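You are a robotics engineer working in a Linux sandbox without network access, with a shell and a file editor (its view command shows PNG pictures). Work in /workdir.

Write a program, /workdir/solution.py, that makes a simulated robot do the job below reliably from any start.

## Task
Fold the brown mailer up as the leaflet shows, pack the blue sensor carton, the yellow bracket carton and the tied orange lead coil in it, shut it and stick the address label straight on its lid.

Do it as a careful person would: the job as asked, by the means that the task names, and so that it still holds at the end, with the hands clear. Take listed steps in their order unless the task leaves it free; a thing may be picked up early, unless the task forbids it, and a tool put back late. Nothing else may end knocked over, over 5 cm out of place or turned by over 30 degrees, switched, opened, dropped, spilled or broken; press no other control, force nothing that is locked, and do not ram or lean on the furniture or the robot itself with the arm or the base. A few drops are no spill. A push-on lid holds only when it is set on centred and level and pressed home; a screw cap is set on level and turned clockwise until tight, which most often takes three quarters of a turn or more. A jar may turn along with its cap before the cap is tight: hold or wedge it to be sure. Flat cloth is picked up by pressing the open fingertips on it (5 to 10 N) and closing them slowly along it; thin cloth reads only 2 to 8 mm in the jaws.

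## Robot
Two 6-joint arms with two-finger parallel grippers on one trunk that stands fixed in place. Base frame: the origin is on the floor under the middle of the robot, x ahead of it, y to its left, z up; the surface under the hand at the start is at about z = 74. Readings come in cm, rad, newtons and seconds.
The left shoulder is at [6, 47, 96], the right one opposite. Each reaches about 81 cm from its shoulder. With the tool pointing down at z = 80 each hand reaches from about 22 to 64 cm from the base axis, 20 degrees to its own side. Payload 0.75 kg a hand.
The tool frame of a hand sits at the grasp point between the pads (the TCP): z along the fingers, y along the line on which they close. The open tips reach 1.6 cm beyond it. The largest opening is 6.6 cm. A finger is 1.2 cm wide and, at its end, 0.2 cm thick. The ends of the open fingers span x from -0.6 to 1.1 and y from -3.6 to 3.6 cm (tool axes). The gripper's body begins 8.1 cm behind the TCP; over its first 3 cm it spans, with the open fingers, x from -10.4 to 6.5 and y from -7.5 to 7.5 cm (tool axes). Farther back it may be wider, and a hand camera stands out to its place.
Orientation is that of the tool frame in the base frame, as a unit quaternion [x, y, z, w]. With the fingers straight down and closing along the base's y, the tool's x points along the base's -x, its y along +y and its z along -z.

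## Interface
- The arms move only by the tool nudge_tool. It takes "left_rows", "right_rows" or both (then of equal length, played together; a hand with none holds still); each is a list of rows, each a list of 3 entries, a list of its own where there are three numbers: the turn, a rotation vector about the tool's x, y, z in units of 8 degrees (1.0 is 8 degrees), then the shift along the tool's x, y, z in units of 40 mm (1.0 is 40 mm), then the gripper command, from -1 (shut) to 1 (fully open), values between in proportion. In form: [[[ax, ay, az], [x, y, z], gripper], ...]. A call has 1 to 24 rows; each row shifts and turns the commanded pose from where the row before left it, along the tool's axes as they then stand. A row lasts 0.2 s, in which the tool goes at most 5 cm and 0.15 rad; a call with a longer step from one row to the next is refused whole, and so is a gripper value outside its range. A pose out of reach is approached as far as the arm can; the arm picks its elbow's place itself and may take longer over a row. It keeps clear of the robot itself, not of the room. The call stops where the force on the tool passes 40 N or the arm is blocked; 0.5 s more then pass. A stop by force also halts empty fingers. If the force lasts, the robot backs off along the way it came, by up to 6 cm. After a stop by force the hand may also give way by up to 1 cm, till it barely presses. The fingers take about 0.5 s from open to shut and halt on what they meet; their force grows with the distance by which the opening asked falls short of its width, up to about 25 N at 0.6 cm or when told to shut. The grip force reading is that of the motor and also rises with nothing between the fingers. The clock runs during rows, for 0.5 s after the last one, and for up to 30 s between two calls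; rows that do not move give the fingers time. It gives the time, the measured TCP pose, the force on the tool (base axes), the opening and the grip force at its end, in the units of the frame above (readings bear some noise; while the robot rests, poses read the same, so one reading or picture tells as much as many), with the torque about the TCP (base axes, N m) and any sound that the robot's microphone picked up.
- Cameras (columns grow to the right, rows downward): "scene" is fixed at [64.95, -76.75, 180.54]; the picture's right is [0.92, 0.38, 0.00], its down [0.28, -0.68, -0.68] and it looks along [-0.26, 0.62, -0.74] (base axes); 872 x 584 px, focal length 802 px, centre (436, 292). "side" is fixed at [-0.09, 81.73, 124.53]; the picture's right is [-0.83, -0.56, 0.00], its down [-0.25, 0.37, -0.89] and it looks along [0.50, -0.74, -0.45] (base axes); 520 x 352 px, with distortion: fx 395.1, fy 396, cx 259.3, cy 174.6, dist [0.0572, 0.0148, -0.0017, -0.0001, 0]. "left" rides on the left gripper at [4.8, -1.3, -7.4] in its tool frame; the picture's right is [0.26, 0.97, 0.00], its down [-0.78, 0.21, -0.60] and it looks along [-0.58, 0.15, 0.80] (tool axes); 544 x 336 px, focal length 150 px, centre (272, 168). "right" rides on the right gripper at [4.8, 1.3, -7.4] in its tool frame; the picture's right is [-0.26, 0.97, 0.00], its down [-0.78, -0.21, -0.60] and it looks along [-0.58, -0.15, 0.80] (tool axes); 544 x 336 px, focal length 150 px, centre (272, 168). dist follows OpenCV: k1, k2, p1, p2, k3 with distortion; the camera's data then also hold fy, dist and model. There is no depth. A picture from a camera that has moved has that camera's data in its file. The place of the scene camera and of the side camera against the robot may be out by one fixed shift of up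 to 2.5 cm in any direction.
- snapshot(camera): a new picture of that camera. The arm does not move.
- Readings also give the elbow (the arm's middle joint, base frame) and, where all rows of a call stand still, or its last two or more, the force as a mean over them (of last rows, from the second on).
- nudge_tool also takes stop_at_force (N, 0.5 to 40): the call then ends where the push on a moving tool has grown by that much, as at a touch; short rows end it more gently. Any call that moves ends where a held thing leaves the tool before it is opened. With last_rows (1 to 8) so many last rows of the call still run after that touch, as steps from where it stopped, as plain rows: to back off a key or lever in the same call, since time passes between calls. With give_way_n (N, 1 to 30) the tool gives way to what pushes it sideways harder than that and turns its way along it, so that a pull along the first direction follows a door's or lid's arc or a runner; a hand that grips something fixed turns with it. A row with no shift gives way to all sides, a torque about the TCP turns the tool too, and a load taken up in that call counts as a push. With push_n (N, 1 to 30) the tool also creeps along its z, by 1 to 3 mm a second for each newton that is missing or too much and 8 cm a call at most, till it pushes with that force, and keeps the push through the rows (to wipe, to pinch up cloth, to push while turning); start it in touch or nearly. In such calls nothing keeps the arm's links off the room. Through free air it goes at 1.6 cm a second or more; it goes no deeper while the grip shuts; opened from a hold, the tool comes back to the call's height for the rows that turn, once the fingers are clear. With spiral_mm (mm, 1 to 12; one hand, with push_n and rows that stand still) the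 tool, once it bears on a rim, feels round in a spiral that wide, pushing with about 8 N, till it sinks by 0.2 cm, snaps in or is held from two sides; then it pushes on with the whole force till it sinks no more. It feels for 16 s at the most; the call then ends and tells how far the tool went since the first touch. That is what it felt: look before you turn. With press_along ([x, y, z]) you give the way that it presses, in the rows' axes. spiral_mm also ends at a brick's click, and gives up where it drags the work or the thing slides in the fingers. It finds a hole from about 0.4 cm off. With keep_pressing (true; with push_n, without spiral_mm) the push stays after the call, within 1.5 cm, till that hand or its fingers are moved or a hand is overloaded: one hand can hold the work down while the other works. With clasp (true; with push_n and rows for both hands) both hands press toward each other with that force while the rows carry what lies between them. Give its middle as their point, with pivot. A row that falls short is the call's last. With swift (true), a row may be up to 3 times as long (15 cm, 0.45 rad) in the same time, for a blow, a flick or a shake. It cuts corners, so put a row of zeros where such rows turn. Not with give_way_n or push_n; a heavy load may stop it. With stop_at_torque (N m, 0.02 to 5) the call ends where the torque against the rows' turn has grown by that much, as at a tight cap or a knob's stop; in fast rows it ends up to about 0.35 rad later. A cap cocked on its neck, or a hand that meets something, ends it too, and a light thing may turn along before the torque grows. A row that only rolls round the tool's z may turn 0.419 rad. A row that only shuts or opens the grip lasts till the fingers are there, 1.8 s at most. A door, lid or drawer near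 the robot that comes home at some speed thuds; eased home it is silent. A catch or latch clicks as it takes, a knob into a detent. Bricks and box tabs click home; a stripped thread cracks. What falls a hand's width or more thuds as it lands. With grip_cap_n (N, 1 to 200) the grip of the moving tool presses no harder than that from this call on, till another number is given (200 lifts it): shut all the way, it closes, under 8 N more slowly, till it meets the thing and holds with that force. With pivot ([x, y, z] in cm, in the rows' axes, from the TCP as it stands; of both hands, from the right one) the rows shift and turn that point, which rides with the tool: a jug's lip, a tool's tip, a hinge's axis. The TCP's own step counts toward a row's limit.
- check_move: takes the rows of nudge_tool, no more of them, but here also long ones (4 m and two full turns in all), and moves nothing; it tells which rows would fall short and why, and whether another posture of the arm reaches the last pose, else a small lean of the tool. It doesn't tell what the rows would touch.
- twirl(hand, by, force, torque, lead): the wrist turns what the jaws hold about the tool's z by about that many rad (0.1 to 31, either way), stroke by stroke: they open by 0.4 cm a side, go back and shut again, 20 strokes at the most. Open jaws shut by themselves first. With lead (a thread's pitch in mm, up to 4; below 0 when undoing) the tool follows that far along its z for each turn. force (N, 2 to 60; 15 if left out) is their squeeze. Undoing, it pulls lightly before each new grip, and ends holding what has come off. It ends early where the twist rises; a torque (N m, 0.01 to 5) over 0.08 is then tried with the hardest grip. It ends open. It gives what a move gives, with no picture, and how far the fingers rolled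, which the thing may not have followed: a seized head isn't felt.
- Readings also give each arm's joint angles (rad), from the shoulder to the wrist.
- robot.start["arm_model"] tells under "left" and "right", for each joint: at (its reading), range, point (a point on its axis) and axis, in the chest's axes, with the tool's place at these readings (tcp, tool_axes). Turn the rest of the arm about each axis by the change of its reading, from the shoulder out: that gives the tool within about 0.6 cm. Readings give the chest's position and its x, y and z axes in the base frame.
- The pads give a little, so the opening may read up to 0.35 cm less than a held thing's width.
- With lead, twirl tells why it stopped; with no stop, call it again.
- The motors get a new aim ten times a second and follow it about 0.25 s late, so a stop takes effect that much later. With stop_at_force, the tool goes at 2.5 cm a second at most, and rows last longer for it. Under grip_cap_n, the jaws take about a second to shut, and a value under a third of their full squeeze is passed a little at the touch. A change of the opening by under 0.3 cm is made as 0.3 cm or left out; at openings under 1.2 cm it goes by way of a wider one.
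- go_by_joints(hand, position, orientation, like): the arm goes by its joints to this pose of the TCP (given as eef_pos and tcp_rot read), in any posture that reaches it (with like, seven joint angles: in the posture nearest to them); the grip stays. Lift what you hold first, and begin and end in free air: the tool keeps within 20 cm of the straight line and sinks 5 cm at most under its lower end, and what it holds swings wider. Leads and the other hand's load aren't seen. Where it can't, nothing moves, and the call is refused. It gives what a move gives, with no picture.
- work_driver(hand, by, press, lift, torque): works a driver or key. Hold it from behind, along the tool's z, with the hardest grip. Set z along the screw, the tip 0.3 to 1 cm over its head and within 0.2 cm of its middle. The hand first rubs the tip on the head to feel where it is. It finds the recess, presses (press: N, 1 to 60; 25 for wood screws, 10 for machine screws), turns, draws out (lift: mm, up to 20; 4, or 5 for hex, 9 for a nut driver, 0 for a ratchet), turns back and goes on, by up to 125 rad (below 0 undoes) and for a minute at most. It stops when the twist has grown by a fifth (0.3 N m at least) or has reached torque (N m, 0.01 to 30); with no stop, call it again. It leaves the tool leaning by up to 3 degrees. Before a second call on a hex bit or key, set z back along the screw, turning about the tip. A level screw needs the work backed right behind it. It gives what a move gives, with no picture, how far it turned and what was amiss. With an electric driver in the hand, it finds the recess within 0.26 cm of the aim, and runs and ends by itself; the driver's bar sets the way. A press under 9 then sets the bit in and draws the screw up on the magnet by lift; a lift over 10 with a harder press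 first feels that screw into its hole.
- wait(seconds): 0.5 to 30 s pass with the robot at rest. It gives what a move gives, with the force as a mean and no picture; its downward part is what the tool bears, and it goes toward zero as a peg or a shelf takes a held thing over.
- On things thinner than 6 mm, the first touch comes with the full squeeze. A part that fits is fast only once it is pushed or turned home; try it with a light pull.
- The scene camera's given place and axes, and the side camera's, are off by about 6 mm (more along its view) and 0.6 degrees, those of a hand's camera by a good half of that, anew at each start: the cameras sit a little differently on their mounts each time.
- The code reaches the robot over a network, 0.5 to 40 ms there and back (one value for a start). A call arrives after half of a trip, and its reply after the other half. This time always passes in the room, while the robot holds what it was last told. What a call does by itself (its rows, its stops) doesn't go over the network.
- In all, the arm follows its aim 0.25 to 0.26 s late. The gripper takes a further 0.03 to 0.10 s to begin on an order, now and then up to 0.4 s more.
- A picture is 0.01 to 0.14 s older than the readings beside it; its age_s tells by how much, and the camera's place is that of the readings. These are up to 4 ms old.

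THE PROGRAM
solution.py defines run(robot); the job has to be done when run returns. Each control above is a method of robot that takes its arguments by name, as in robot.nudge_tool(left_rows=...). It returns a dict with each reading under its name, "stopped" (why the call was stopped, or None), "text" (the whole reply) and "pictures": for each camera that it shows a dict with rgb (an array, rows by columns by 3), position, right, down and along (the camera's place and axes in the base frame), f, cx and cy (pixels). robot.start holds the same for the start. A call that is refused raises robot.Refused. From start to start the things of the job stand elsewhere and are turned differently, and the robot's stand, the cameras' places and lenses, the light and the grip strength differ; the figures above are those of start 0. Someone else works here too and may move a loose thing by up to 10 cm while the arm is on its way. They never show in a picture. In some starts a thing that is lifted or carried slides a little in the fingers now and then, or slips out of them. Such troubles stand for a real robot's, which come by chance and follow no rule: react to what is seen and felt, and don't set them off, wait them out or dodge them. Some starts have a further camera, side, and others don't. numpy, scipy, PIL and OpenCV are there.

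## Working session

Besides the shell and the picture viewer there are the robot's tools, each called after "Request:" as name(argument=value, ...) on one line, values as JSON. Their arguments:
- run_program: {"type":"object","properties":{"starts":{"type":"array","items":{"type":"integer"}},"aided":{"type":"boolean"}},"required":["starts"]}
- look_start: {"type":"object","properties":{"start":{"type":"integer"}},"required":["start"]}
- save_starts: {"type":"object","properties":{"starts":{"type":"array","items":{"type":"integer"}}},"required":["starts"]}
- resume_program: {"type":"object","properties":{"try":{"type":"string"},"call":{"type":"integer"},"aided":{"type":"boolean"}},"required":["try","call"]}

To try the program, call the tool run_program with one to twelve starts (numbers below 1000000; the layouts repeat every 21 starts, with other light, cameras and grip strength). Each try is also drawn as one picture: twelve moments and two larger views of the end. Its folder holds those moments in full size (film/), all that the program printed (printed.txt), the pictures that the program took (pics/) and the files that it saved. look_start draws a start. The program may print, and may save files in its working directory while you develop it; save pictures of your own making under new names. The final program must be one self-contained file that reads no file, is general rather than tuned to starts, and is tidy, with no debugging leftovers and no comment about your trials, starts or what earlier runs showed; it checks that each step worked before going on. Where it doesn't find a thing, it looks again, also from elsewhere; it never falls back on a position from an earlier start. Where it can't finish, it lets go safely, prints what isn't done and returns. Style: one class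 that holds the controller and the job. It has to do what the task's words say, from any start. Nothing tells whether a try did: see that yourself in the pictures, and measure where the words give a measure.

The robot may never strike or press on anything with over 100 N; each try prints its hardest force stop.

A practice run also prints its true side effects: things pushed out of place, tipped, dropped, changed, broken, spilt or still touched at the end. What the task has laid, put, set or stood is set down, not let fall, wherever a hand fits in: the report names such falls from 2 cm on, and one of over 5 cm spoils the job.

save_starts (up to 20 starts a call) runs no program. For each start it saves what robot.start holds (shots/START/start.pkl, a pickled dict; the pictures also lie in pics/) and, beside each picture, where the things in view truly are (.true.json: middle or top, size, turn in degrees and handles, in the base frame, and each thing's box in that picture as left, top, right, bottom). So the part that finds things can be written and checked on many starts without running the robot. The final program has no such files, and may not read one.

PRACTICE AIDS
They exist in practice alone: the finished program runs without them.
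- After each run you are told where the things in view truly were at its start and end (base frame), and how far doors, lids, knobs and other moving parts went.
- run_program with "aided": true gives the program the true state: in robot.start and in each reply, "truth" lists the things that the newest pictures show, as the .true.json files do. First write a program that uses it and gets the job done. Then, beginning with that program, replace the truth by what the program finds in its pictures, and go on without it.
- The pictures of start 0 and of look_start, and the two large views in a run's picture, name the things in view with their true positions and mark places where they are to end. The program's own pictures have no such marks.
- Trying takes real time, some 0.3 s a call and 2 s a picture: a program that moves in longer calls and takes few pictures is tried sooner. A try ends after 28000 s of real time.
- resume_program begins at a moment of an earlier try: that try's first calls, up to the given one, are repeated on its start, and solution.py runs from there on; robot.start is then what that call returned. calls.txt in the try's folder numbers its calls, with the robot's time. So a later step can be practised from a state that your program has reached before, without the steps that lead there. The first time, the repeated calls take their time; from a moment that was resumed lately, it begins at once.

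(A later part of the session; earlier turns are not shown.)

```bash
cd /workdir/src; cat p3.py
```

```text
    # ------------------------------------------------------------------ basic skills

    def land(self, hand, p, finger=0):
        """Lower a fingertip from just above p until something bears it."""
        for depth in (.4, .8, 1.2, 1.6):
            self.go(hand, np.subtract(p, depth * UP), finger=finger, step=.4, free=False)
            if self.tip(hand, finger)[2] > p[2] - depth + .2:
                break
        self.rep('land', hand, finger=finger)  #D
        self.settle(hand)

    def hold(self, hand, u, v, frame, gap, force=22.):
        """Pin the card to the bench with the fingertips."""
        self.move({hand: [dict(p=[u, v, max(self.tip(hand)[2], 7)], R=frame, gap=gap), dict(p=[u, v, 2.5]),
                          dict(p=[u, v, 1], step=.8)]})
        self.land(hand, [u, v, CARD])
        self.go(hand, F=-force * UP, rows=2)

    def rise(self, *hands, height=9.):
        """Ease off, and draw the tools back along themselves to that height."""
        ways = {}
        for hand in hands:
            self.settle(hand)
            tip, along = self.tip(hand), self.pose(hand)[1][:, 2]
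            ways[hand] = [dict(F=[0, 0, 0], rows=2), dict(p=tip + along * min((height - tip[2]) / min(along[2], -.5), 0))]
        self.move(ways)

    def glide(self, hand, spot, frame, gap):
        """Bring the outer fingertip inward just over the bench until the card's edge at that spot stops it."""
        out, spot = hand * U, np.array([*spot, 0.])
        way = dict(finger=-hand, gap=gap, R=frame)
        self.move({hand: [dict(way, p=spot + 2.4 * out + 4 * UP), dict(way, p=spot + 2.4 * out + .7 * UP, step=1.2)]})
        self.land(hand, spot + 2.4 * out, -hand)
        spot[2], correction = self.tip(hand, -hand)[2], np.zeros(3)
        for ahead, height in ((1.9, .3), (1.3, .17), (.7, .07), (-.5, .02), (-1.1, .02), (-1.7, .02)):
            goal = spot + ahead * out + height * UP
            self.go(hand, goal + correction, finger=-hand, step=.5, free=False)
            correction += (goal - self.tip(hand, -hand)) * [0, 1, .8]
            self.rep('glide', hand, finger=-hand)  #D
            if ahead < 0 and ((self.tip(hand, -hand) - spot) @ out < .3 or np.linalg.norm(self.felt(hand)) > 24):
                break
        self.settle(hand)
        stopped = self.tip(hand, -hand)
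        self.move({hand: [dict(F=-2 * out - 6 * UP, rows=2), dict(F=-8 * out - 3 * UP, rows=2)]}, free=False)
        self.rep('seated', hand, finger=-hand)  #D
        return stopped[2] < spot[2] + .35 and (stopped - self.tip(hand, -hand)) @ out < 1.2

    def poke(self, hand, length, top, force=7.):
        """Raise a flat flap by its free edge: push toward its crease and carry the edge up by friction."""
        out, hold = hand * U, self.force[-hand] * UP
        hinge = self.tip(hand, -hand) - length * out
        for _ in range(4):
            self.settle(hand)
            arm = self.tip(hand, -hand) - hinge
            now, radius = np.arctan2(arm[2], arm @ out), np.hypot(arm[2], arm @ out)
            self.log('   lever %.0f r %.1f' % (np.degrees(now), radius), self.tip(hand, -hand), self.felt(hand).round())  #D
            if now > top - .2 or radius < length - .9:
                break
            ways = [dict(F=-force * out - 2 * UP, rows=2)] if now < .05 else []
            for angle in np.linspace(now, min(now + .5, top), 6)[1:]:
                ray, round_ = np.cos(angle) * out + np.sin(angle) * UP, np.cos(angle) * UP - np.sin(angle) * out
                ways.append(dict(p=hinge + radius * ray, finger=-hand, F=1.5 * round_ - force * ray))
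            self.move({hand: ways, -hand: [dict(F=hold + .6 * force * out, rows=2), dict(rows=len(ways) - 1)]}, free=False)
        self.settle(hand)
        self.move({hand: [dict(F=[0, 0, 0], rows=2), dict(p=hinge + (length + 1.3) * out + 2.5 * UP, finger=-hand, step=1.5)],
                   -hand: [dict(F=hold, rows=2), dict(rows=2)]}, free=False)
        return hinge

    def from_base(self, way):
        """A way point given in the base frame, in the mailer's frame."""
        axes = self.mailer_frame()[1]
        return {key: self.local(value) if key == 'p' else axes.T @ value if key in 'RF' else value for key, value in way.items()}

    def drag(self, x, y):
        """One stroke: slide and turn the blank toward its working place under a fingertip of each hand, till one slips off."""
        axes, swing = self.mailer_frame()[1], np.clip(wrap(-np.pi / 2 - self.state[PLACE[2]]), -1.1, 1.1)
        pivot, goal = self.world(4 * V), np.array([x + 4, y, BENCH_Z])
        stations = [(pivot, 0), ((pivot + goal) / 2, 0)] + [(goal, angle) for angle in np.linspace(0, swing, 5)]
        paths = np.array([middle + (self.world(DRAG_SPOTS) - pivot) @ spin(UP, angle).T for middle, angle in stations])
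        nearest = max(self.bench_edge + 3, 25)
        cost = 5 * np.maximum([nearest, -21] - paths[..., :2].min(0), 0).sum(1) + np.maximum(paths[..., 0].max(0) - 45, 0)
        far = {hand: np.maximum(np.linalg.norm((paths - SHOULDER[hand])[..., :2], axis=2).max(0) - 57, 0) for hand in NAME}
        chosen = {hand: ((-hand * paths[..., 1]).min(0) - cost - 9 * far[hand] - .1 * np.abs(paths[-1, :, 0] - x)).argmax() for hand in NAME}
        self.log('   spots', *DRAG_SPOTS[list(chosen.values()), :2])  #D
        frames = {hand: axes.T @ tool(180, 6, hand * 105) for hand in NAME}
        self.move({hand: dict(p=DRAG_SPOTS[chosen[hand]] + 8 * UP, R=frames[hand], gap=0) for hand in NAME})
        for hand in NAME:
            self.hold(hand, *DRAG_SPOTS[chosen[hand]][:2], frames[hand], 0, 9)
        for (middle, angle), starts, ends in zip(stations[1:], paths, paths[1:]):
            length, level, ways = np.linalg.norm(ends - starts, axis=1)[list(chosen.values())].max(), {}, {}
            for hand, i in chosen.items():
                level[hand], press = self.tip(hand)[2], np.clip(.7 * (9 - self.felt(hand)[2]) - self.force[hand][2], 7, 22)
                way = self.from_base(dict(p=ends[i] + level[hand] * UP, F=3 * unit(ends[i] - starts[i] + 1e-6) - hand * V - press * UP))
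                ways[hand] = [dict(F=way['F']), dict(way, rows=1 + int(length / 1.5))]
            if not self.move(ways, free=False) or any(self.tip(hand)[2] < level[hand] - .12 for hand in NAME):
                self.log('   OFF', *[(self.felt(h).round(), self.tip(h)[2].round(2).item()) for h in NAME])  #D
                break
        self.rep('dragged', LEFT, RIGHT)  #D
        self.rise(*NAME)
        self.state[PLACE] = [*(middle - spin(UP, angle) @ axes @ (4 * V))[:2], self.state[PLACE[2]] + angle]
        self.expect(shift=.7 + .08 * np.linalg.norm(goal - pivot) + abs(swing), yaw=2 + 5 * abs(swing))

    def inspect(self, hand, target, lean=40., distance=13.):
        self.move({hand: self.gaze(target, distance, inward(hand, lean))})
        return self.look(hand)

    # ------------------------------------------------------------------ walls and ears

    def pinch_ear(self, end):
        """Stand the left ear of the front (-1) or back (+1) wall up and pinch it. The ear's angle, or None."""
        root = -9.
        if self.angle((WALL[end] + ' ear', LEFT)) < 14:
            if not self.glide(LEFT, (-14, end * 7.9), inward(LEFT, 20), 3.5):
                return None
            root = self.poke(LEFT, 5, .92)[0]
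        else:
            self.go(LEFT, [-17, end * 7.9, 3], inward(LEFT, 42), gap=3.5, finger=1)
        lean, pitch = (12, -35) if end > 0 else (2, 45)
        under = [dict(p=[root - out, end * 7.9, z], R=inward(LEFT, tilt, pitch=t * pitch), finger=1)
                 for out, z, tilt, t in ((6, .55, 42, 0), (4.4, .55, 42, 0), (3.2, 1.1, 42, 0), (2, 2, 25, 0),
                                         (1, 2.6, lean + 4, .2), (.2 + 2.8 * np.tan(np.radians(lean)), 2.8, lean, 1))]
        self.move({LEFT: under + [dict(gap=0, finger=1, rows=4), dict(rows=2)]}, step=1, free=False)
        self.rep('pinch', LEFT)  #D
        self.peek('pinched')  #D
        self.settle(LEFT)
        return 90 - lean if self.opening(LEFT) > .08 else None

    def crank_wall(self, end, ear, x, y):
        """Fold a wall over onto the floor by its pinched ear, so that it springs back upright; halfway, slide to x, y."""
        hinge, root = np.array([0, end * 5.65, CARD / 2]), np.array([-9, 0, CARD / 2])
        tip, frame, holder = self.tip(LEFT), self.pose(LEFT)[1], inward(RIGHT, 15, 90)

        def bent(angle, back=0., **way):
            own, wall = turn(V, np.interp(angle, *EAR_PATH[end]) - ear), turn(U, end * angle)
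            point = hinge + wall @ (root + own @ (tip - back * frame[:, 2] - root) - hinge) + .2 * UP
            return dict(way, p=point, R=wall @ own @ frame)

        def over(angle, up=0., out=0., **way):
            return dict(way, p=hinge + turn(U, angle) @ [2, 4.9, -CARD / 2] + up * UP + out * U)

        def crank(first, last):
            self.move({LEFT: [bent(a) for a in np.linspace(first, last, 1 + abs(last - first) // 5)[1:]] + [dict(rows=2)]}, free=False)

        self.rise(RIGHT, height=5)
        self.hold(RIGHT, 18.5, -1, holder, 0, 9)
        crank(0, 60)
        slide = self.local([x, y, BENCH_Z])
        if np.linalg.norm(slide) > .5:
            self.move({LEFT: dict(p=bent(60)['p'] + slide), RIGHT: dict(p=self.tip(RIGHT) + slide, F=2.5 * unit(slide) - 8 * UP)},
                      step=1.2, free=False)
            self.go(RIGHT, F=-10 * UP)
        self.state[PLACE[:2]] = x, y
        if end < 0:
            crank(60, 165)
            self.last = self.robot.wait(seconds=20)
            self.peek('dwelt')  #D
            crank(165, 100)
        else:
            crank(60, 140)
            self.rise(RIGHT, height=10)
            self.move({RIGHT: [over(138, 8, 15, R=inward(RIGHT, 25)), over(138, 6), over(138, 1, step=1.5)]})
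            self.move({RIGHT: [over(a, F=(135 - a) * UP, rows=3) for a in (145, 150, 155, 161)],
                       LEFT: [bent(a, rows=3) for a in (145, 150, 155, 161)]}, free=False)
            self.last = self.robot.wait(seconds=12)
            self.peek('dwelt')  #D
            self.move({RIGHT: over(135, F=[0, 0, 0], rows=6), LEFT: bent(138, rows=6)}, free=False)
            self.move({RIGHT: [over(138, 7), over(138, 8, 16)]})
            self.hold(RIGHT, 18.5, -1, holder, 0, 10)
            crank(138, 88)
        self.move({LEFT: [dict(gap=2.5, rows=3), bent(94 - 6 * end, 8)]}, free=False)

    def fold_ear(self, hand, end):
        """Push an ear in round its upright crease, far enough that it springs back to nearly square."""
        wall = turn(U, end * self.angle(WALL[end]))

        def beside(radius, angle, height):
            a = np.radians(angle)
            return end * 5.65 * V + wall @ [hand * (9 + radius * np.cos(a)), end * height, radius * np.sin(a)] + CARD / 2 * UP

        frame = inward(hand, 52, -105, 168 if end > 0 else 180)
        self.move({hand: [dict(p=[hand * 16.5, end * 11.5, 7.5], R=frame, gap=0), dict(p=beside(7, -58, 2.6), step=2)]})
        arc = [beside(*way) for way in ((5.8, -70, 2.1), (3.9, -55, 1.9), (3.7, -15, 1.8), (3.7, 15, 2.2), (3.8, 40, 2.7), (3.9, 65, 3.1),
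                                        (4, 90, 3), (4.1, 112, 2.6), (4.2, 132, 2.2), (4.3, 146, 1.9))]
        self.move({hand: [dict(p=p, rows=4 if 0 < i < 6 else 2) for i, p in enumerate(arc)]}, free=False)
        self.last = self.robot.wait(seconds=4)
        self.peek('ear')  #D
        self.move({hand: [dict(p=beside(4, 115, 1.8)), dict(p=beside(4, 60, 1.8)), dict(p=[hand * 17, end * 3, 5])]}, step=2, free=False)

    def pinch_front(self, hand):
        """Take the front wall from above, to hold the mailer by it. True if there is card in the jaws."""
        v = self.on_panel('front', 0, -9)[1]
        self.move({hand: [dict(p=[hand * 8, v, 10], R=inward(hand, 15, 180), gap=4, F=[0, 0, 0]), dict(p=[hand * 6, v, 7]),
                          dict(p=[hand * 5, v, 3.2], step=1)]})
        self.move({hand: [dict(gap=0, rows=3), dict(rows=2)]}, free=False)
        self.settle(hand)
        self.go(hand, F=-16 * UP, rows=2, free=False)
        self.rep('front pinch', hand)  #D
        return .08 < self.opening(hand) < .5

    def slide(self, hand, x, y):
        """Slide the mailer by its pinched front wall to that place, square to the robot."""
        self.settle(hand)
        tip = self.tip(hand)
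        self.go(hand, F=[0, 0, 0], rows=2, free=False)
        self.state[PLACE] = x, y, -np.pi / 2
        self.move({hand: [dict(p=tip + .2 * UP, R=inward(hand, 15, 180, pitch=2), step=1), dict(p=tip, F=-16 * UP, rows=2)]}, free=False)

    def let_go(self, hand, gap=3.5, height=12.):
        self.settle(hand)
        self.move({hand: [dict(F=[0, 0, 0], rows=2), dict(gap=gap, rows=3)]}, free=False)
        self.rise(hand, height=height)

    @staticmethod
    def roll_ways(hand, path, **more):
        return [dict(p=[hand * u, np.interp(pitch, (24, 30), (-.6, .7)), z], R=inward(hand, lean, pitch=pitch), gap=gap, finger=hand, **more)
                for u, z, lean, gap, pitch in path]

    def get_under(self, hand, pivot):
        """Tip the mailer about its far edge by the pinched front wall, and put a fingertip under the raised flap."""
        self.settle(-hand)
        entry, tip, frame = self.roll_ways(hand, ROLL_ENTRY), self.tip(-hand), self.pose(-hand)[1]
        edge, most = -hand * pivot * U, 290 / (pivot + 21)

        def tipped(part):
            roll = turn(V, -hand * most * part)
            return dict(p=edge + roll @ (tip - edge) + .3 * part * UP, R=roll @ frame, F=[0, 0, 0])

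        self.move({hand: entry[:2]}, step=2)
        self.move({-hand: [tipped(part) for part in (0, .3, .6, .85, 1)]}, free=False)
        self.move({hand: entry[2:4]}, step=1)
        self.peek('under')  #D
        self.move({-hand: [tipped(part) for part in (.7, .4, .15, 0)] + [dict(F=-16 * UP - 2 * V, rows=2)],
                   hand: [dict(entry[4], rows=4), dict(rows=2)]}, free=False)

    def squeeze_wall(self, hand):
        """Close the jaws on the foot of the rolled wall, rising so that its tabs ride over the floor. Its thickness."""
        for attempt in range(3):
            ways = self.roll_ways(hand, [(u, z + .3 * attempt * i, *rest) for i, (u, z, *rest) in enumerate(ROLL_SQUEEZE)], rows=2)
            self.move({hand: ways}, free=False)
            self.rep('squeezed', hand)  #D
            self.peek()  #D
            if self.opening(hand) < 1.2:
                break
            self.move({hand: [dict(gap=3.7, finger=-hand, rows=2), *self.roll_ways(hand, ROLL_OVER[-1:])]}, step=1, free=False)
        return self.opening(hand)

    def draw_wall(self, hand, push):
        """Push the squeezed inner wall outward, against the other hand's hold, and draw it down by friction."""
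        self.settle(hand)
        inner, hold = self.tip(hand, hand), self.force[-hand]
        self.move({hand: [dict(p=inner, finger=hand, gap=1.5, F=push * hand * U, rows=3), dict(rows=1),
                          dict(p=[*inner[:2], .9], finger=hand, F=push * (hand * U - .7 * UP), rows=5), dict(rows=2)],
                   -hand: [dict(F=hold - .6 * push * hand * U, rows=3), dict(rows=8)]}, free=False)
        self.rep('drawn', hand)  #D
        self.peek()  #D
        self.settle(hand)
        self.move({hand: dict(F=2 * hand * U, rows=3), -hand: dict(F=hold, rows=3)}, free=False)

    def roll_wall(self, hand, path):
        """Roll a side flap over the ears, and work it down until its tabs click into their slots. Its thickness."""
        self.move({hand: self.roll_ways(hand, path)}, step=1, free=False)
        self.peek('rolled')  #D
        thickness, u = self.squeeze_wall(hand), self.tip(hand)[0]
        for attempt in range(3):
            if self.clicks or not .6 < thickness < 1.2:
                break
            if attempt:
                self.move({hand: [dict(p=[u, .7, 2.2], F=[0, 0, 0], rows=3), dict(gap=0, rows=3), dict(rows=1)]}, free=False)
            self.draw_wall(hand, 11 + 2 * attempt)
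        self.settle(hand)
        self.move({hand: [dict(F=[0, 0, 0], rows=2), dict(gap=4.5, rows=3), dict(p=[u + .8 * hand, -2, 7], R=inward(hand, 8, pitch=27), step=1.5),
                          dict(p=[hand * 12, -4, 12], R=inward(hand, 15, pitch=20))]}, free=False)
        return thickness

    def bear_on_wall(self, hand):
        """Lay one finger flat across the top of a locked side wall, and press it down. True if it met the wall."""
        way = dict(finger=-hand, R=inward(hand, 62), gap=OPEN)
        self.move({hand: [dict(way, p=[hand * 12, 1, 8]), dict(way, p=[hand * 7.5, 1, 7.6], step=.8), dict(rows=2)]}, free=False)
        self.land(hand, [hand * 7.5, 1, 6.3], -hand)
        return self.tip(hand, -hand)[2] > 5.4 and self.go(hand, F=-24 * UP, rows=3, free=False)
```

```bash
cd /workdir/src; cat p4.py p6.py
```

```text
    # ------------------------------------------------------------------ lid

    def lid_angle(self):
        """How far the lid has come from upright."""
        return self.angle('back') + self.angle('lid') - 90

    def enter_wings(self):
        """Pinch both wings, crank them square, and lower the lid by them until they are inside the side walls."""
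        start, spread = self.lid_angle(), {hand: self.angle(('wing', hand)) for hand in NAME}

        def bent(hand, wing, lid=start, radius=3., up=0., **way):
            frame, tilt, swing = inward(hand, 20, 0), turn(U, lid), turn(UP, -hand * wing)
            grip = [hand * 8.2, 0, 6.8 - 1.1 * hand] + swing @ (radius * hand * U - up * frame[:, 2])
            return dict(way, p=LID_HINGE + tilt @ grip, R=tilt @ swing @ frame)

        self.move({hand: [bent(hand, wing, radius=7, up=8, gap=4.5), bent(hand, wing, up=5), bent(hand, wing, step=1)]
                   for hand, wing in spread.items()})
        self.move({hand: [dict(gap=0, rows=3), dict(rows=2)] for hand in NAME}, free=False)
        self.rep('wings', *NAME)  #D
        held = min(map(self.opening, NAME)) > .08
        if held:
            self.move({hand: [bent(hand, angle) for angle in np.linspace(wing, 93, 16)[1:]] for hand, wing in spread.items()}, free=False)
            self.peek('square')  #D
            self.move({hand: [bent(hand, 93, lid, F=turn(U, lid) @ (-3 * UP), rows=2) for lid in np.linspace(start, 52, 10)]
                       for hand in NAME}, free=False)
            self.rep('lowered', *NAME)  #D
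        for hand in (RIGHT, LEFT):
            clear = bent(hand, *((93, 52) if held else (spread[hand], start)), 3, 3.2 + hand)
            self.move({hand: [dict(F=[0, 0, 0]), dict(gap=2, rows=3), clear, dict(p=clear['p'] + 6 * hand * U + UP),
                              dict(p=[hand * 18, -3, 13], R=inward(hand, 0, pitch=10))]}, step=2, free=False)
            if hand == RIGHT and held:
                self.expect({('wing', side): 90 for side in NAME}, 1, shift=.7, yaw=2)
                self.expect({'lid': 50, 'tuck': 36}, 4)
                self.pin_lid(hand)
        return held

    def pin_lid(self, hand):
        """Hold the mailer with one fingertip on its side wall, against the wing, and the half-shut lid with the other."""
        self.inspect(hand, [hand * 6, -1, 7], 55, 11)
        self.ck('lowered')  #D
        if self.bear_on_wall(hand):
            self.go(hand, gap=5.2, finger=-hand, rows=3, free=False)
        self.rep('pinned', hand, finger=-hand)  #D
        self.peek()  #D

    def on_lid(self, lid, tuck, radius, along):
        """A point on the tuck, that far from its crease, at these angles of lid (from upright) and tuck."""
        return LID_HINGE + turn(U, lid) @ (LID_LENGTH * UP + radius * turn(U, tuck) @ UP) + along * U

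    def crease_tuck(self, hand):
        """Pinch the tuck from above and crank it over, bearing down through the lid so that the mailer stays put."""
        lid = self.lid_angle()

        def bent(angle, radius=3., **way):
            return dict(way, p=self.on_lid(lid, angle, radius, hand), R=turn(U, lid + angle) @ inward(hand, 20, 0))

        self.move({hand: [bent(0, 9, gap=4.5), bent(0, 6), bent(0, step=1)]})
        self.move({hand: [dict(gap=0, rows=3), dict(rows=2)]}, free=False)
        held = self.opening(hand) > .08
        self.rep('tuck', hand)  #D
        if held:
            self.move({hand: [bent(0, F=-6 * UP, rows=2)] + [bent(a) for a in range(6, 85, 6)]}, free=False)
            self.last = self.robot.wait(seconds=4)
            self.rep('cranked', hand)  #D
            self.peek()  #D
            self.move({hand: [bent(a) for a in range(78, 45, -6)] + [dict(F=[0, 0, 0])]}, free=False)
        self.move({hand: [dict(gap=3, rows=3), bent(48 * held, 8.5)]}, free=False)
        return held

    def lift_lid(self, hand):
        """Hook a finger under the end of the tuck, and lift a lid that stands too low for the tuck to clear the front wall."""
        start, tuck = self.lid_angle(), self.angle('tuck')

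        def hook(lid, along, under, **way):
            return dict(way, p=self.on_lid(lid, tuck, 1.4, hand * along) - under * UP, finger=-hand, gap=OPEN, R=inward(hand, 64))

        self.move({hand: [hook(start, 12, -1.3), hook(start, 9.5, .8), hook(start, 6.2, 2.3, step=1)]})
        self.move({hand: [hook(lid, 6.2, .8, F=UP) for lid in np.linspace(start, 48, 5)]}, step=.5, free=False)
        self.last = self.robot.wait(seconds=2)
        self.rep('lifted', hand, finger=-hand)  #D
        self.peek('lifted')  #D
        self.move({hand: [hook(48, 6.2, 1.8, F=[0, 0, 0], rows=2), hook(48, 10, 0), hook(48, 12, -3)]}, step=1.5, free=False)
        self.expect({'lid': 52}, 5)

    def close_lid(self, hand):
        """Push the tuck under the lid with one finger, shut the other on the lid, and swing this wedge into the mailer."""
        start, force = self.lid_angle(), -2 * UP

        def wedge(lid, tuck, radius, push=0., gap=OPEN, **way):
            frame = turn(U, lid - np.interp(tuck, (30, 122), (45, 29))) @ inward(hand, 0, 0)
            return dict(way, p=self.on_lid(lid, tuck, radius, -.7 * hand), finger=hand, gap=gap, R=frame, F=turn(U, lid + tuck) @ (-push * V))

        self.move({hand: [dict(wedge(start, 30, 0), p=self.on_lid(start, 0, 5, -.7 * hand) + 4 * UP), wedge(start, 15, 3.6)]}, step=2)
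        self.move({hand: [wedge(start, *station) for station in TUCK_SWEEP]}, step=.5, free=False)
        self.rep('swept', hand, finger=hand)  #D
        self.peek('swept')  #D
        self.move({hand: wedge(start, 122, 4.3, 1.5, 4.4, rows=8)}, free=False)
        self.rep('formed', hand, finger=hand)  #D
        self.peek('formed')  #D
        for lid, radius in zip(np.linspace(start, 75, 7)[1:], (4.1, 4, 3.9, 3.8, 3.7, 3.6)):
            touching = self.last[NAME[hand] + '_finger_force'] > 1.6
            way = wedge(lid, 122, radius, gap=max(self.gap[hand] - (.08 if touching else .4), 3.2), rows=3)
            self.move({hand: dict(way, F=force)}, free=False)
            force = np.clip(force + (way['p'] - self.tip(hand, hand)) * [0, 1.5, 2.5], [0, -4, -6], [0, 3, 0])
            self.rep('wedge %s' % force.round(1), hand, finger=hand)  #D
            self.peek()  #D
        self.rise(-hand, height=10)
        self.hand_over_tuck(hand)

    def hand_over_tuck(self, hand):
        """Let the tuck spring against the front wall, while the finger on the lid stays there and pushes it down."""
        self.settle(hand)
        arm, narrow = self.tip(hand, -hand) - LID_HINGE, self.gap[hand]
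        ways = [dict(p=LID_HINGE + turn(U, more) @ arm, finger=-hand, gap=gap, R=inward(hand, lean, 0, pitch=pitch), F=-3 * UP, rows=3)
                for more, pitch, gap, lean in ((3, 30, narrow, 0), (5, 12, narrow + .4, 6), (8, 6, 5.7, 12), (16, 6, 6, 12))]
        self.move({hand: ways + [dict(F=-6 * UP, rows=2), dict(rows=2)]}, free=False)
        self.rep('down', hand, finger=-hand)  #D
        self.peek('down')  #D
        self.rise(hand, height=13)

    def press_lid(self, hand):
        """Press the front of the lid down with closed fingertips. True if it went home."""
        self.move({hand: [dict(p=[0, -2.8, 13], R=inward(hand, 30, 0), gap=0), dict(p=[0, -2.9, 10])]})
        self.move({hand: [dict(p=[0, -3.4, 6.2], step=.5), dict(F=-9 * UP, rows=3), dict(rows=3)]}, free=False)
        self.rep('pressed', hand)  #D
        home = self.tip(hand)[2] < 6.8
        self.rise(hand, height=11)
        return home

    # ------------------------------------------------------------------ label

    def find_label(self):
        """Look over the right of the bench for the label on its feeder. Its middle and axes (base frame), or None."""
        for x, y in ((39, -37.5), (40, -43), (40, -31), (30, -37), (49, -37), (40, -24)):
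            spot = np.array([x, y, LABEL_Z])
            self.move({RIGHT: [dict(p=self.tip(RIGHT) * [1, 1, 0] + 20 * UP), self.from_base(dict(self.gaze(spot, 18, tool(-90, 10)), sweep=True))]})
            seen = self.see_label(self.snap(RIGHT), spot, np.eye(3), 17)
            if seen:
                return seen
        return None

    def see_label(self, view, near, axes, within):
        """The label's middle and axes (base frame), if it lies in that plane within that far of that place."""
        disc = cv2.getStructuringElement(cv2.MORPH_ELLIPSE, (int(view['f'] / max(self.project(view, near)[1], 10)) * 2 + 1,) * 2)
        for light in (.3, 0, -.3, -.6):
            white, solid = (view['light'] > light) & (np.abs(view['warm'] - .02) < .12), np.zeros(view['warm'].shape, 'u1')
            cv2.drawContours(solid, cv2.findContours(white.astype('u1'), cv2.RETR_EXTERNAL, cv2.CHAIN_APPROX_NONE)[0], -1, 1, -1)
            for middle, size, own in self.patches(view, cv2.morphologyEx(solid, cv2.MORPH_OPEN, disc), near, axes):
                if np.linalg.norm(middle - near) < within and np.abs(np.divide(size, LABEL_SIZE) - 1).max() < .13:
                    seen = self.fit_label(view, middle, own)
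                    if seen and np.linalg.norm(seen[0] - middle) < 2.5:
                        return seen
        return None

    def fit_label(self, view, middle, axes):
        """Refine the label's place by its four edges; its known size tells how far off it is. None if fewer than three show."""
        eye, offsets = self.camera(view, self.state)[0], np.arange(-.6, .61, .03)
        normals = np.repeat([U, -U, V, -V], 12, 0)
        points = (normals + np.cross(UP, normals) * np.tile(np.linspace(-.8, .8, 12), 4)[:, None]) * [*LABEL_SIZE, 0] / 2
        gradient = np.c_[normals[:, :2], np.cross(points, normals)[:, 2], (points * normals).sum(1)]
        for _ in range(2):
            at = self.project(view, middle + (points[:, None] + normals[:, None] * offsets[:, None]) @ axes.T)[0]
            profile = map_coordinates(view['rgb'][..., 2].astype('f4'), [at[..., 1], at[..., 0]], order=1)
            miss, change = offsets[4:-4][(profile[:, :-8] - profile[:, 8:]).argmax(1)], np.zeros(4)
            for scale in (1, .3, .1, .05, .05):
                weight = 1 / (1 + np.square((miss - gradient @ change) / scale))
                change = np.linalg.solve(gradient.T * weight @ gradient, gradient.T * weight @ miss)
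            middle, axes = eye + (middle + axes[:, :2] @ change[:2] - eye) / (1 + change[3]), axes @ spin(UP, change[2])
        inside = ((at > 0) & (at < view['warm'].shape[::-1])).all((1, 2))
        sides = (inside & (np.abs(miss - gradient @ change) < .2)).reshape(4, -1).sum(1)
        self.log('  label', middle, np.degrees(np.arctan2(-axes[0, 1], axes[1, 1])).round(1), np.median(np.abs(miss - gradient @ change)).round(2), sides)  #D
        return (middle, axes) if np.sort(sides)[1] > 4 else None

    @staticmethod
    def label_grip(lean, swing):
        """Tool axes in the label's own: leaning toward its far end, and swung about the closing line."""
        return tool(-90, lean) @ turn(V, swing)

    def label_attitude(self, middle, axes):
        """The lean and swing in which the hand best gets at the label's free end."""
        def room(lean, swing):
            frame, tip = axes @ self.label_grip(lean, swing), middle + axes @ [-4.4, 0, -1]
            body = tip + np.array([(x, y, -z) for x in (-2.6, 2.6) for y, z in ((4.5, 6.7), (6, 8.8), (6, 11.3), (.5, 22))]) @ frame.T
            q = np.array([inverse(RIGHT, tip + axes @ shift - frame @ [0, 2.5, TIP], frame) for shift in ([0, 0, 0], [-2, 2, 5], [4, 0, 10])])
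            return min(np.maximum(body[:, 0] - BASE_FRONT, body[:, 2] - BASE_TOP).min() / 8, q[:, 4].min() - .3,
                       ([2.95, 2.4, 2.75] - np.abs(q[:, [2, 3, 5]])).min())

        def clear(lean, swing):
            frame, square = axes @ self.label_grip(lean, swing), self.mailer_frame()[1]
            return self.keeps_clear(RIGHT, self.local(middle + axes @ [-5, 0, -1.3] + [-1.2, .5, -.6] - frame @ [0, 2.5, TIP]), square.T @ frame)

        ranked = sorted(((lean, swing) for lean in range(25, 56, 3) for swing in (-15, -8, 0, 8, 15)),
                        key=lambda pair: abs(pair[1]) / 4 - pair[0] - min(room(*pair), .08) * 600)
        self.log('  best', ranked[0])  #D
        return next((pair for pair in ranked[:20] if room(*pair) > min(room(*ranked[0]), .08) - .03 and clear(*pair)), ranked[0])

    def take_label(self, middle, axes):
        """Scoop the label's free end up, pinch it and peel it off its feeder. The tool's swing, or None if it was stopped."""
        lean, swing = self.label_attitude(middle, axes)
        self.log('  attitude', lean, swing)  #D

        def at(along, up, **way):
            return self.from_base(dict(way, p=middle + axes @ [along, 0, up], finger=1, R=axes @ self.label_grip(lean, swing)))

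        self.move({RIGHT: [at(-5.5, 9, gap=OPEN, sweep=True), at(-5.5, 4.5), dict(rows=2)]}, step=1.3)
        middle, axes = self.see_label(self.snap(RIGHT), middle, axes, 3) or (middle, axes)
        slope = np.tan(np.radians(lean))
        back, low = -4.5 - slope / 2, -.5 - .65 / slope
        if not self.move({RIGHT: [at(back, 2, gap=5), at(back, -.3, step=.6), at(-4.2, low, step=.4)]}):
            self.move({RIGHT: [at(back, 0), at(back, 9)]}, step=1, free=False)
            return None
        self.move({RIGHT: [at(-3.3, low - .2), at(-2.9, -.3), at(-2.6, .6), dict(gap=0, finger=1, rows=7), dict(rows=3)]}, step=.3, free=False)
        self.lab('pinched')  #D
        self.move({RIGHT: [at(-2.2, 1.4), at(-1.2, 3), at(.2, 5.5), at(.2, 9, step=1)]}, step=.35, free=False)
        return swing

    def see_held_label(self, attitude):
        """The middle and axes of the label that the right hand holds over the lid in about that attitude, or None."""
        for distance, lean in ((11, 30), (13, 18), (12, 42)):
            self.move({LEFT: self.gaze([3.5, 1, LID_TOP + 1], distance, inward(LEFT, lean, 180, pitch=-10))})
            view = self.snap(LEFT)
            self.absorb(view)
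            to_base = self.mailer_frame()[1]
            seen = self.see_label(view, self.world(self.tip(RIGHT) + attitude @ (2.3 * U)), to_base @ attitude, 3)
            if seen:
                return self.local(seen[0]), to_base.T @ seen[1]
        return None

    def lay_label(self, swing):
        """Bring the label over the lid, see how it sits in the fingers, and lay it down far end first."""
        square, slant = turn(UP, 90), turn(V, 25)
        frame = square @ self.label_grip(65, swing)
        hover = LABEL_PLACE + [0, -2, 5.2]
        self.move({RIGHT: [dict(R=square @ self.label_grip(8, swing), p=self.tip(RIGHT) * [1, 1, 0] + 19 * UP, sweep=True),
                           dict(p=hover + [6, -2, 5], R=square @ self.label_grip(30, swing)), dict(p=hover + 3 * UP, R=frame)]})
        self.go(RIGHT, hover, step=.6)
        seen = self.see_held_label(square @ slant)
        self.lab('hover')  #D
        if not seen:
            return False
        (middle, axes), tip = seen, self.tip(RIGHT)
        mend = square @ slant @ axes.T
        frame, arm = mend @ frame, mend @ (tip - middle) - square @ slant @ (4 * U)
        end, length = LABEL_PLACE + 4 * V, -arm @ square @ slant[:, 0]
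        self.log('arm', arm, length, Rotation.from_matrix(mend).as_rotvec(degrees=True))  #D
        self.move({RIGHT: [dict(p=end + arm + .8 * UP, R=frame, step=.5), dict(p=end + arm, step=.3)]}, free=False)
        self.lab('touch')  #D
        self.move({RIGHT: [dict(p=end + turn(U, angle) @ arm, rows=2) for angle in (6, 12, 18)]}, free=False)
        self.lab('laid')  #D
        self.move({LEFT: [dict(p=LABEL_PLACE + [0, 2.8, 3], R=inward(LEFT, 35, 0), gap=0), dict(p=LABEL_PLACE + [0, 2.8, .6], step=.6)]})
        self.land(LEFT, LABEL_PLACE + 2.8 * V)
        self.go(LEFT, F=-10 * UP, rows=3, free=False)
        self.lab('pressed')  #D
        self.ck('pressed')  #D
        self.move({RIGHT: [dict(gap=2.5, finger=1, rows=5), dict(rows=2)]}, free=False)
        self.lab('opened')  #D
        tip = self.tip(RIGHT, 1)
        self.go(RIGHT, tip - 4.3 * V + .5 * UP, finger=1, step=.4, free=False)
        self.go(RIGHT, tip - 3.6 * V + 6 * UP, square @ self.label_grip(40, swing))
        self.rise(LEFT)
        return True

    def rub_label(self):
        """Dab the whole label down, from the end that is stuck toward the other."""
        self.move({RIGHT: dict(p=[16, -8, 15], R=inward(RIGHT, 25), gap=OPEN), LEFT: dict(p=LABEL_PLACE + [0, 3, 1.5])})
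        for v in (3.3, 1.7, 0, -1.7, -3.3):
            spots = [LABEL_PLACE + [u, v, 0] for u in (0, -2.2, 2.2)]
            self.move({LEFT: [way for spot in spots for way in (
                dict(p=spot + 1.3 * UP), dict(p=spot, rows=2), dict(F=-8 * UP), dict(rows=2), dict(p=spot + 1.3 * UP, F=[0, 0, 0], rows=2))]},
                free=False)
        self.rise(LEFT, height=12)
```

```bash
cd /workdir/src; cat p7.py
```

```text
    # ------------------------------------------------------------------ goods

    def find_goods(self, *names):
        """Look over the bench from one place after another, first where these things were last, until they are found."""
        missing = list(names)
        last = [np.clip(self.goods[name][0][:2] + [0, ahead], (34, 8), (50, 64)) for name in names if name in self.goods for ahead in (6, 14)]
        self.ferry(FREE, tool(90), 10)
        self.go(LEFT, self.local(FREE + 24 * UP), gap=OPEN)
        for x, y in last + [(46, 36), (46, 46), (51, 30), (46, 58), (34, 50), (40, 16), (36, 0)]:
            self.move({LEFT: self.from_base(self.gaze([x, y, BENCH_Z], 24, tool(90)))}, step=4)
            self.views.append(self.snap(LEFT))
            seen = {name: self.see_goods(self.views[-1], name) for name in missing}
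            self.goods.update({name: pose for name, pose in seen.items() if pose})
            missing = [name for name in missing if not seen[name]]
            self.told(*names)  #D
            if not missing:
                return
        raise RuntimeError(f'the {missing[0]} is nowhere to be seen')

    def within_reach(self, tip, frame):
        """Whether the left hand can come down on a point in that attitude (base frame), clear of the trunk."""
        for up in (9, 0):
            q = self.solve(LEFT, self.local(tip + up * UP - TIP * frame[:, 2]), self.mailer_frame()[1].T @ frame)
            if q is None or q[1] > 1.15 or q[2] < .45 or q[4] < .3 or abs(q[5]) > 2.65:
                return False
        point, axes = forward(LEFT, q)[:2]
        return all((point + axes @ part)[0] > BASE_FRONT + margin for part, margin in HAND_BULK)

    def choose_grip(self, name, any_grip):
        """How best to take a thing: its own axes, and the tool's in them. None if it is out of reach."""
        (middle, axes), (length, width, _), options = self.goods[name], GOODS[name][0], []
        attitudes = [(14, 0)] + [(pitch, lean) for lean in (0, -12, 12, -20, 20) for pitch in (0, 14, 28, -14, -28)] * any_grip
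        for way_round in range(0, 360, 180 if length > width else 20):
            for pitch, lean in attitudes:
                own, grip = axes @ turn(UP, way_round), inward(LEFT, lean, 90, pitch=pitch)
                if self.within_reach(middle + own @ GOODS[name][1][0], own @ grip):
                    options.append((np.linalg.norm(middle - 14 * own @ grip[:, 0] - FREE) + abs(pitch - 14) / 4 + abs(lean), own, grip))
        return min(options, key=lambda option: option[0])[1:] if options else None

    def ferry(self, p, frame, height, carrying=False):
        """Take the left hand across the bench to that height above p (base frame), turning it where there is room."""
        def inland(point, attitude, part):
            middle = point + part * (FREE - point)
            roll = np.clip(wrap(bearing(attitude[:, 0]) - bearing(SHOULDER[LEFT] - point)), -2.3, 2.3)
            upright = tool(np.degrees(bearing(SHOULDER[LEFT] - middle) + roll))
            return dict(p=middle, R=attitude if self.within_reach(middle, attitude) else upright)

        self.settle(LEFT)
        start, end = self.world(self.tip(LEFT)), np.array(p, float)
        ways = [dict(p=start), inland(start, self.mailer_frame()[1] @ self.pose(LEFT)[1], .6), inland(end, frame, .5), dict(p=end, R=frame)]
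        first = min(height, 5) if start[2] < BENCH_Z + 3 else height
        for way, level in zip(ways, (first, first, height, height)):
            way['p'][2] = BENCH_Z + level
        self.move({LEFT: [self.from_base(way) for way in ways]}, step=2.5, carrying=carrying)

    def descend(self, points):
        """Lower the left hand through these points, making up for its lag, until it is held up. How high it stays."""
        point, frame = self.pose(LEFT, self.aim[LEFT])
        correction, miss = np.zeros(3), point + TIP * frame[:, 2] - self.tip(LEFT)
        for point in points:
            correction = np.clip(correction + .7 * miss, [-1.2, -1.2, -.3], 1.2)
            free = self.move({LEFT: dict(p=point + correction, step=.7, rows=2)}, free=False, carrying=True)
            miss = point - self.tip(LEFT)
            self.rep('lower', LEFT)  #D
            if not free or miss[2] < -1.2 or self.felt(LEFT)[2] > 8:
                self.go(LEFT, point + correction + max(-miss[2], .3) * UP, free=False)
                break
        return self.tip(LEFT)[2] - points[-1][2]

    def room(self, name, point):
        """How far a point (base frame) lies from the goods other than that one."""
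        return min(np.linalg.norm(np.maximum(np.abs((point - middle) @ axes)[:2] - np.divide(GOODS[other][0][1::-1], 2), 0))
                   for other, (middle, axes) in self.goods.items() if other != name)

    def shove(self, name, goal, frame):
        """Drag a carton by its top, or the coil by its hole, to that place with the closed fingertips (base frame)."""
        (middle, axes), (length, width, height) = self.goods[name], GOODS[name][0]
        top, way = self.local(middle) + height / 2 * UP, (goal - middle) @ self.mailer_frame()[1]
        self.ferry(middle, frame, 9)
        self.move({LEFT: [dict(p=top + 5 * UP, gap=0), dict(p=top + .7 * UP, step=1)]})
        if length > width:
            self.land(LEFT, top)
            self.move({LEFT: [dict(F=-5 * UP, rows=2), dict(p=self.tip(LEFT) + way, step=.5)]}, free=False)
        else:
            self.move({LEFT: [dict(p=top - .8 * UP), dict(p=top - .8 * UP + way + .8 * unit(way))]}, step=.5, free=False)
        self.rise(LEFT)
        self.log('shoved', name, middle, goal)  #D
        self.goods[name] = goal, axes

    def make_room(self, name):
        """Shove a thing to where it is farther from the others and easier to reach."""
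        middle = self.goods[name][0]
        goal = max((middle + 5 * turn(UP, angle) @ U for angle in range(0, 360, 20)),
                   key=lambda end: min(self.room(name, end), 8) - np.linalg.norm(end - FREE) / 5)
        out = np.degrees(bearing(middle - SHOULDER[LEFT]))
        for lean in (0, -15, 15, -30, 30, 45, -45, 55):
            if self.within_reach(middle, tool(out + 180, lean, out)):
                return self.shove(name, goal, tool(out + 180, lean, out))
        raise RuntimeError(f'the {name} is out of reach')

    def pick(self, name, any_grip):
        """Take a thing after a close look at it. The tool's axes in its own, or None if the jaws are empty."""
        (length, width, _), (point, gap, _), _ = GOODS[name]
        for _ in range(7):
            choice, expected = self.choose_grip(name, any_grip), self.goods[name][0]
            if not choice:
                if any_grip:
                    self.make_room(name)
                return None
            planned, grip = choice
            self.ferry(expected + planned @ point, planned @ grip, 9)
            self.go(LEFT, self.tip(LEFT) * [1, 1, 0] + 5 * UP, gap=OPEN, step=1)
            seen = self.see_goods(self.snap(LEFT), name)
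            if not seen:
                return None
            middle, axes = self.goods[name] = seen
            own = planned if length == width else axes @ turn(UP, 180 * (axes[:, 0] @ planned[:, 0] < 0))
            self.told(name)  #D
            if np.linalg.norm(middle - expected) > 1.2 or own[:, 0] @ planned[:, 0] < .95:
                continue
            spot = self.local(middle + own @ point) * [1, 1, 0]
            if min(self.room(name, middle + own @ (point + side * gap / 2 * U)) for side in NAME) > 1.1:
                self.go(LEFT, spot + 3 * UP, self.mailer_frame()[1].T @ own @ grip, gap=gap, step=.7)
                if self.descend([spot + 1.1 * UP, spot + .5 * UP]) < .8:
                    self.move({LEFT: [dict(gap=0, rows=5), dict(rows=2)]}, free=False)
                    self.rep('gripped', LEFT)  #D
                    if self.opening(LEFT) > .4:
                        return grip
                    self.let_go(LEFT, gap, 9)
                    continue
            self.make_room(name)
        return None

    def set_down(self, spot, slide=0.):
        """Lower the carried thing to a spot; just above it, it goes that far left. How high it is held up."""
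        above = self.tip(LEFT)[2] - spot[2]
        ways = [(slide, 0, up) for up in (6.5, 5, 4, 2.6, 1.6, .6) if up < above] + [(0, 0, .6)] * 2 * (slide > 0)
        return self.descend(spot + np.array(ways + [.1 * UP])) if self.opening(LEFT) > .3 else 0

    def release(self, name):
        """Let a thing go, and see where it lies."""
        self.peek('', 'left');self.told(name)  #D
        tip, frame = self.tip(LEFT), self.pose(LEFT)[1]
        self.move({LEFT: [dict(gap=GOODS[name][1][2], rows=4), dict(rows=1), dict(p=tip - 3 * frame[:, 2], step=1)]}, free=False)
        self.go(LEFT, (tip - 8 * frame[:, 2]) * [1, 1, 0] + 9 * UP, gap=OPEN)
        view = self.snap(LEFT)
        if np.abs(tip[:2]).max() < 9:
            self.expect(shift=.5, yaw=1.5)
            self.absorb(view)
        seen = self.see_goods(view, name)
        if seen:
            self.goods[name] = seen
            self.told(name)  #D
        else:
            self.find_goods(name)

    def park(self, name):
        """Move a thing to a clear spot on the left of the bench."""
        bench, card, white = self.plan(self.views)
        clear = cv2.distanceTransform(self.cleaned(bench > card + white, 7, cv2.MORPH_CLOSE).astype('u1'), cv2.DIST_L2, 3) * CELL
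        for other, (middle, _) in self.goods.items():
            clear = np.minimum(clear, np.linalg.norm(PLAN - middle, axis=2) - 4 + 99 * (other == name))
        x, y = PLAN[..., 0], PLAN[..., 1]
        merit = 10 * np.minimum(clear, 6.5) - np.abs(x - np.clip(self.goods[name][0][0], 39, 50)) / 2 - y - 999 * ((y < 48) | (y > 66) | (np.abs(x - 44) > 11))
        grip = self.pick(name, True)
        if grip is None:
            return self.find_goods(name)
        choices = ((spot + own @ GOODS[name][1][0], own @ grip) for spot in PLAN.reshape(-1, 3)[np.argsort(-merit.ravel())]
                   for own in (turn(UP, angle) for angle in (-20, -50, 10, -80)))
        spot, frame = next(choice for choice in choices if self.within_reach(*choice))
        self.ferry(spot, frame, 4.5, True)
        self.set_down(self.local(spot) + .5 * UP)
        self.release(name)

    def stow(self, name, spot, slide, frame):
        """Carry a thing over the mailer, see how it sits in the jaws, and set it down with the fingertips at that spot."""
        for attempt in range(3):
            self.ferry(self.world(spot + slide * U), self.mailer_frame()[1] @ frame, 9.5, True)
            if self.opening(LEFT) < .3:
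                return
            self.expect(shift=.4, yaw=1.5)
            view = self.snap(LEFT)
            if self.absorb(view) or attempt:
                tip = self.tip(LEFT)
                held = self.see_goods(view, name, tip[2] - .5)
                astray = self.local(held[0]) + GOODS[name][1][0] - tip if held else np.zeros(3)
                self.log('   astray', astray)  #D
                goal = spot - np.clip(astray, -3, 3) * [1, 1, 0]
                short = self.set_down(goal, slide)
                if 1.1 < short < 3.5:
                    self.go(LEFT, goal + [slide + .8, 0, short + .8], step=.5)
                    short = self.set_down(goal + .8 * U, slide)
                if short < 3.5:
                    return
            self.ferry(FREE, self.mailer_frame()[1] @ frame, 9.5, True)
            self.overview([RIGHT])
            self.rest(RIGHT)
        raise RuntimeError(f'the {name} could not be lowered into the mailer')

    def pack(self, name):
        """Put a thing in its place in the mailer, clear of the side walls, where the lid's wings go."""
        (length, width, _), (point, *_), (u, v, slide, lean) = GOODS[name]
        for _ in range(7):
            middle, axes = self.local(self.goods[name][0]), self.mailer_frame()[1].T @ self.goods[name][1]
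            if abs(middle[0]) < 8.5 and abs(middle[1]) < 5:
                excess = abs(middle[0]) + (np.abs(axes[0, :2]) @ [width, length] if length > width else width) / 2 - 7.9
                if excess > 0:
                    goal = self.world(middle - np.sign(middle[0]) * (excess + .7) * U)
                    self.shove(name, goal, self.mailer_frame()[1] @ inward(LEFT, 0, 90, pitch=20))
                return
            if not self.choose_grip(name, False):
                self.park(name)
            elif self.pick(name, False) is None:
                self.find_goods(name)
            else:
                self.stow(name, [u, v, CARD + .5 - lean / 40] + point, slide, inward(LEFT, lean, 90, pitch=14))
                self.release(name)
        raise RuntimeError(f'the {name} did not get into the mailer')
```

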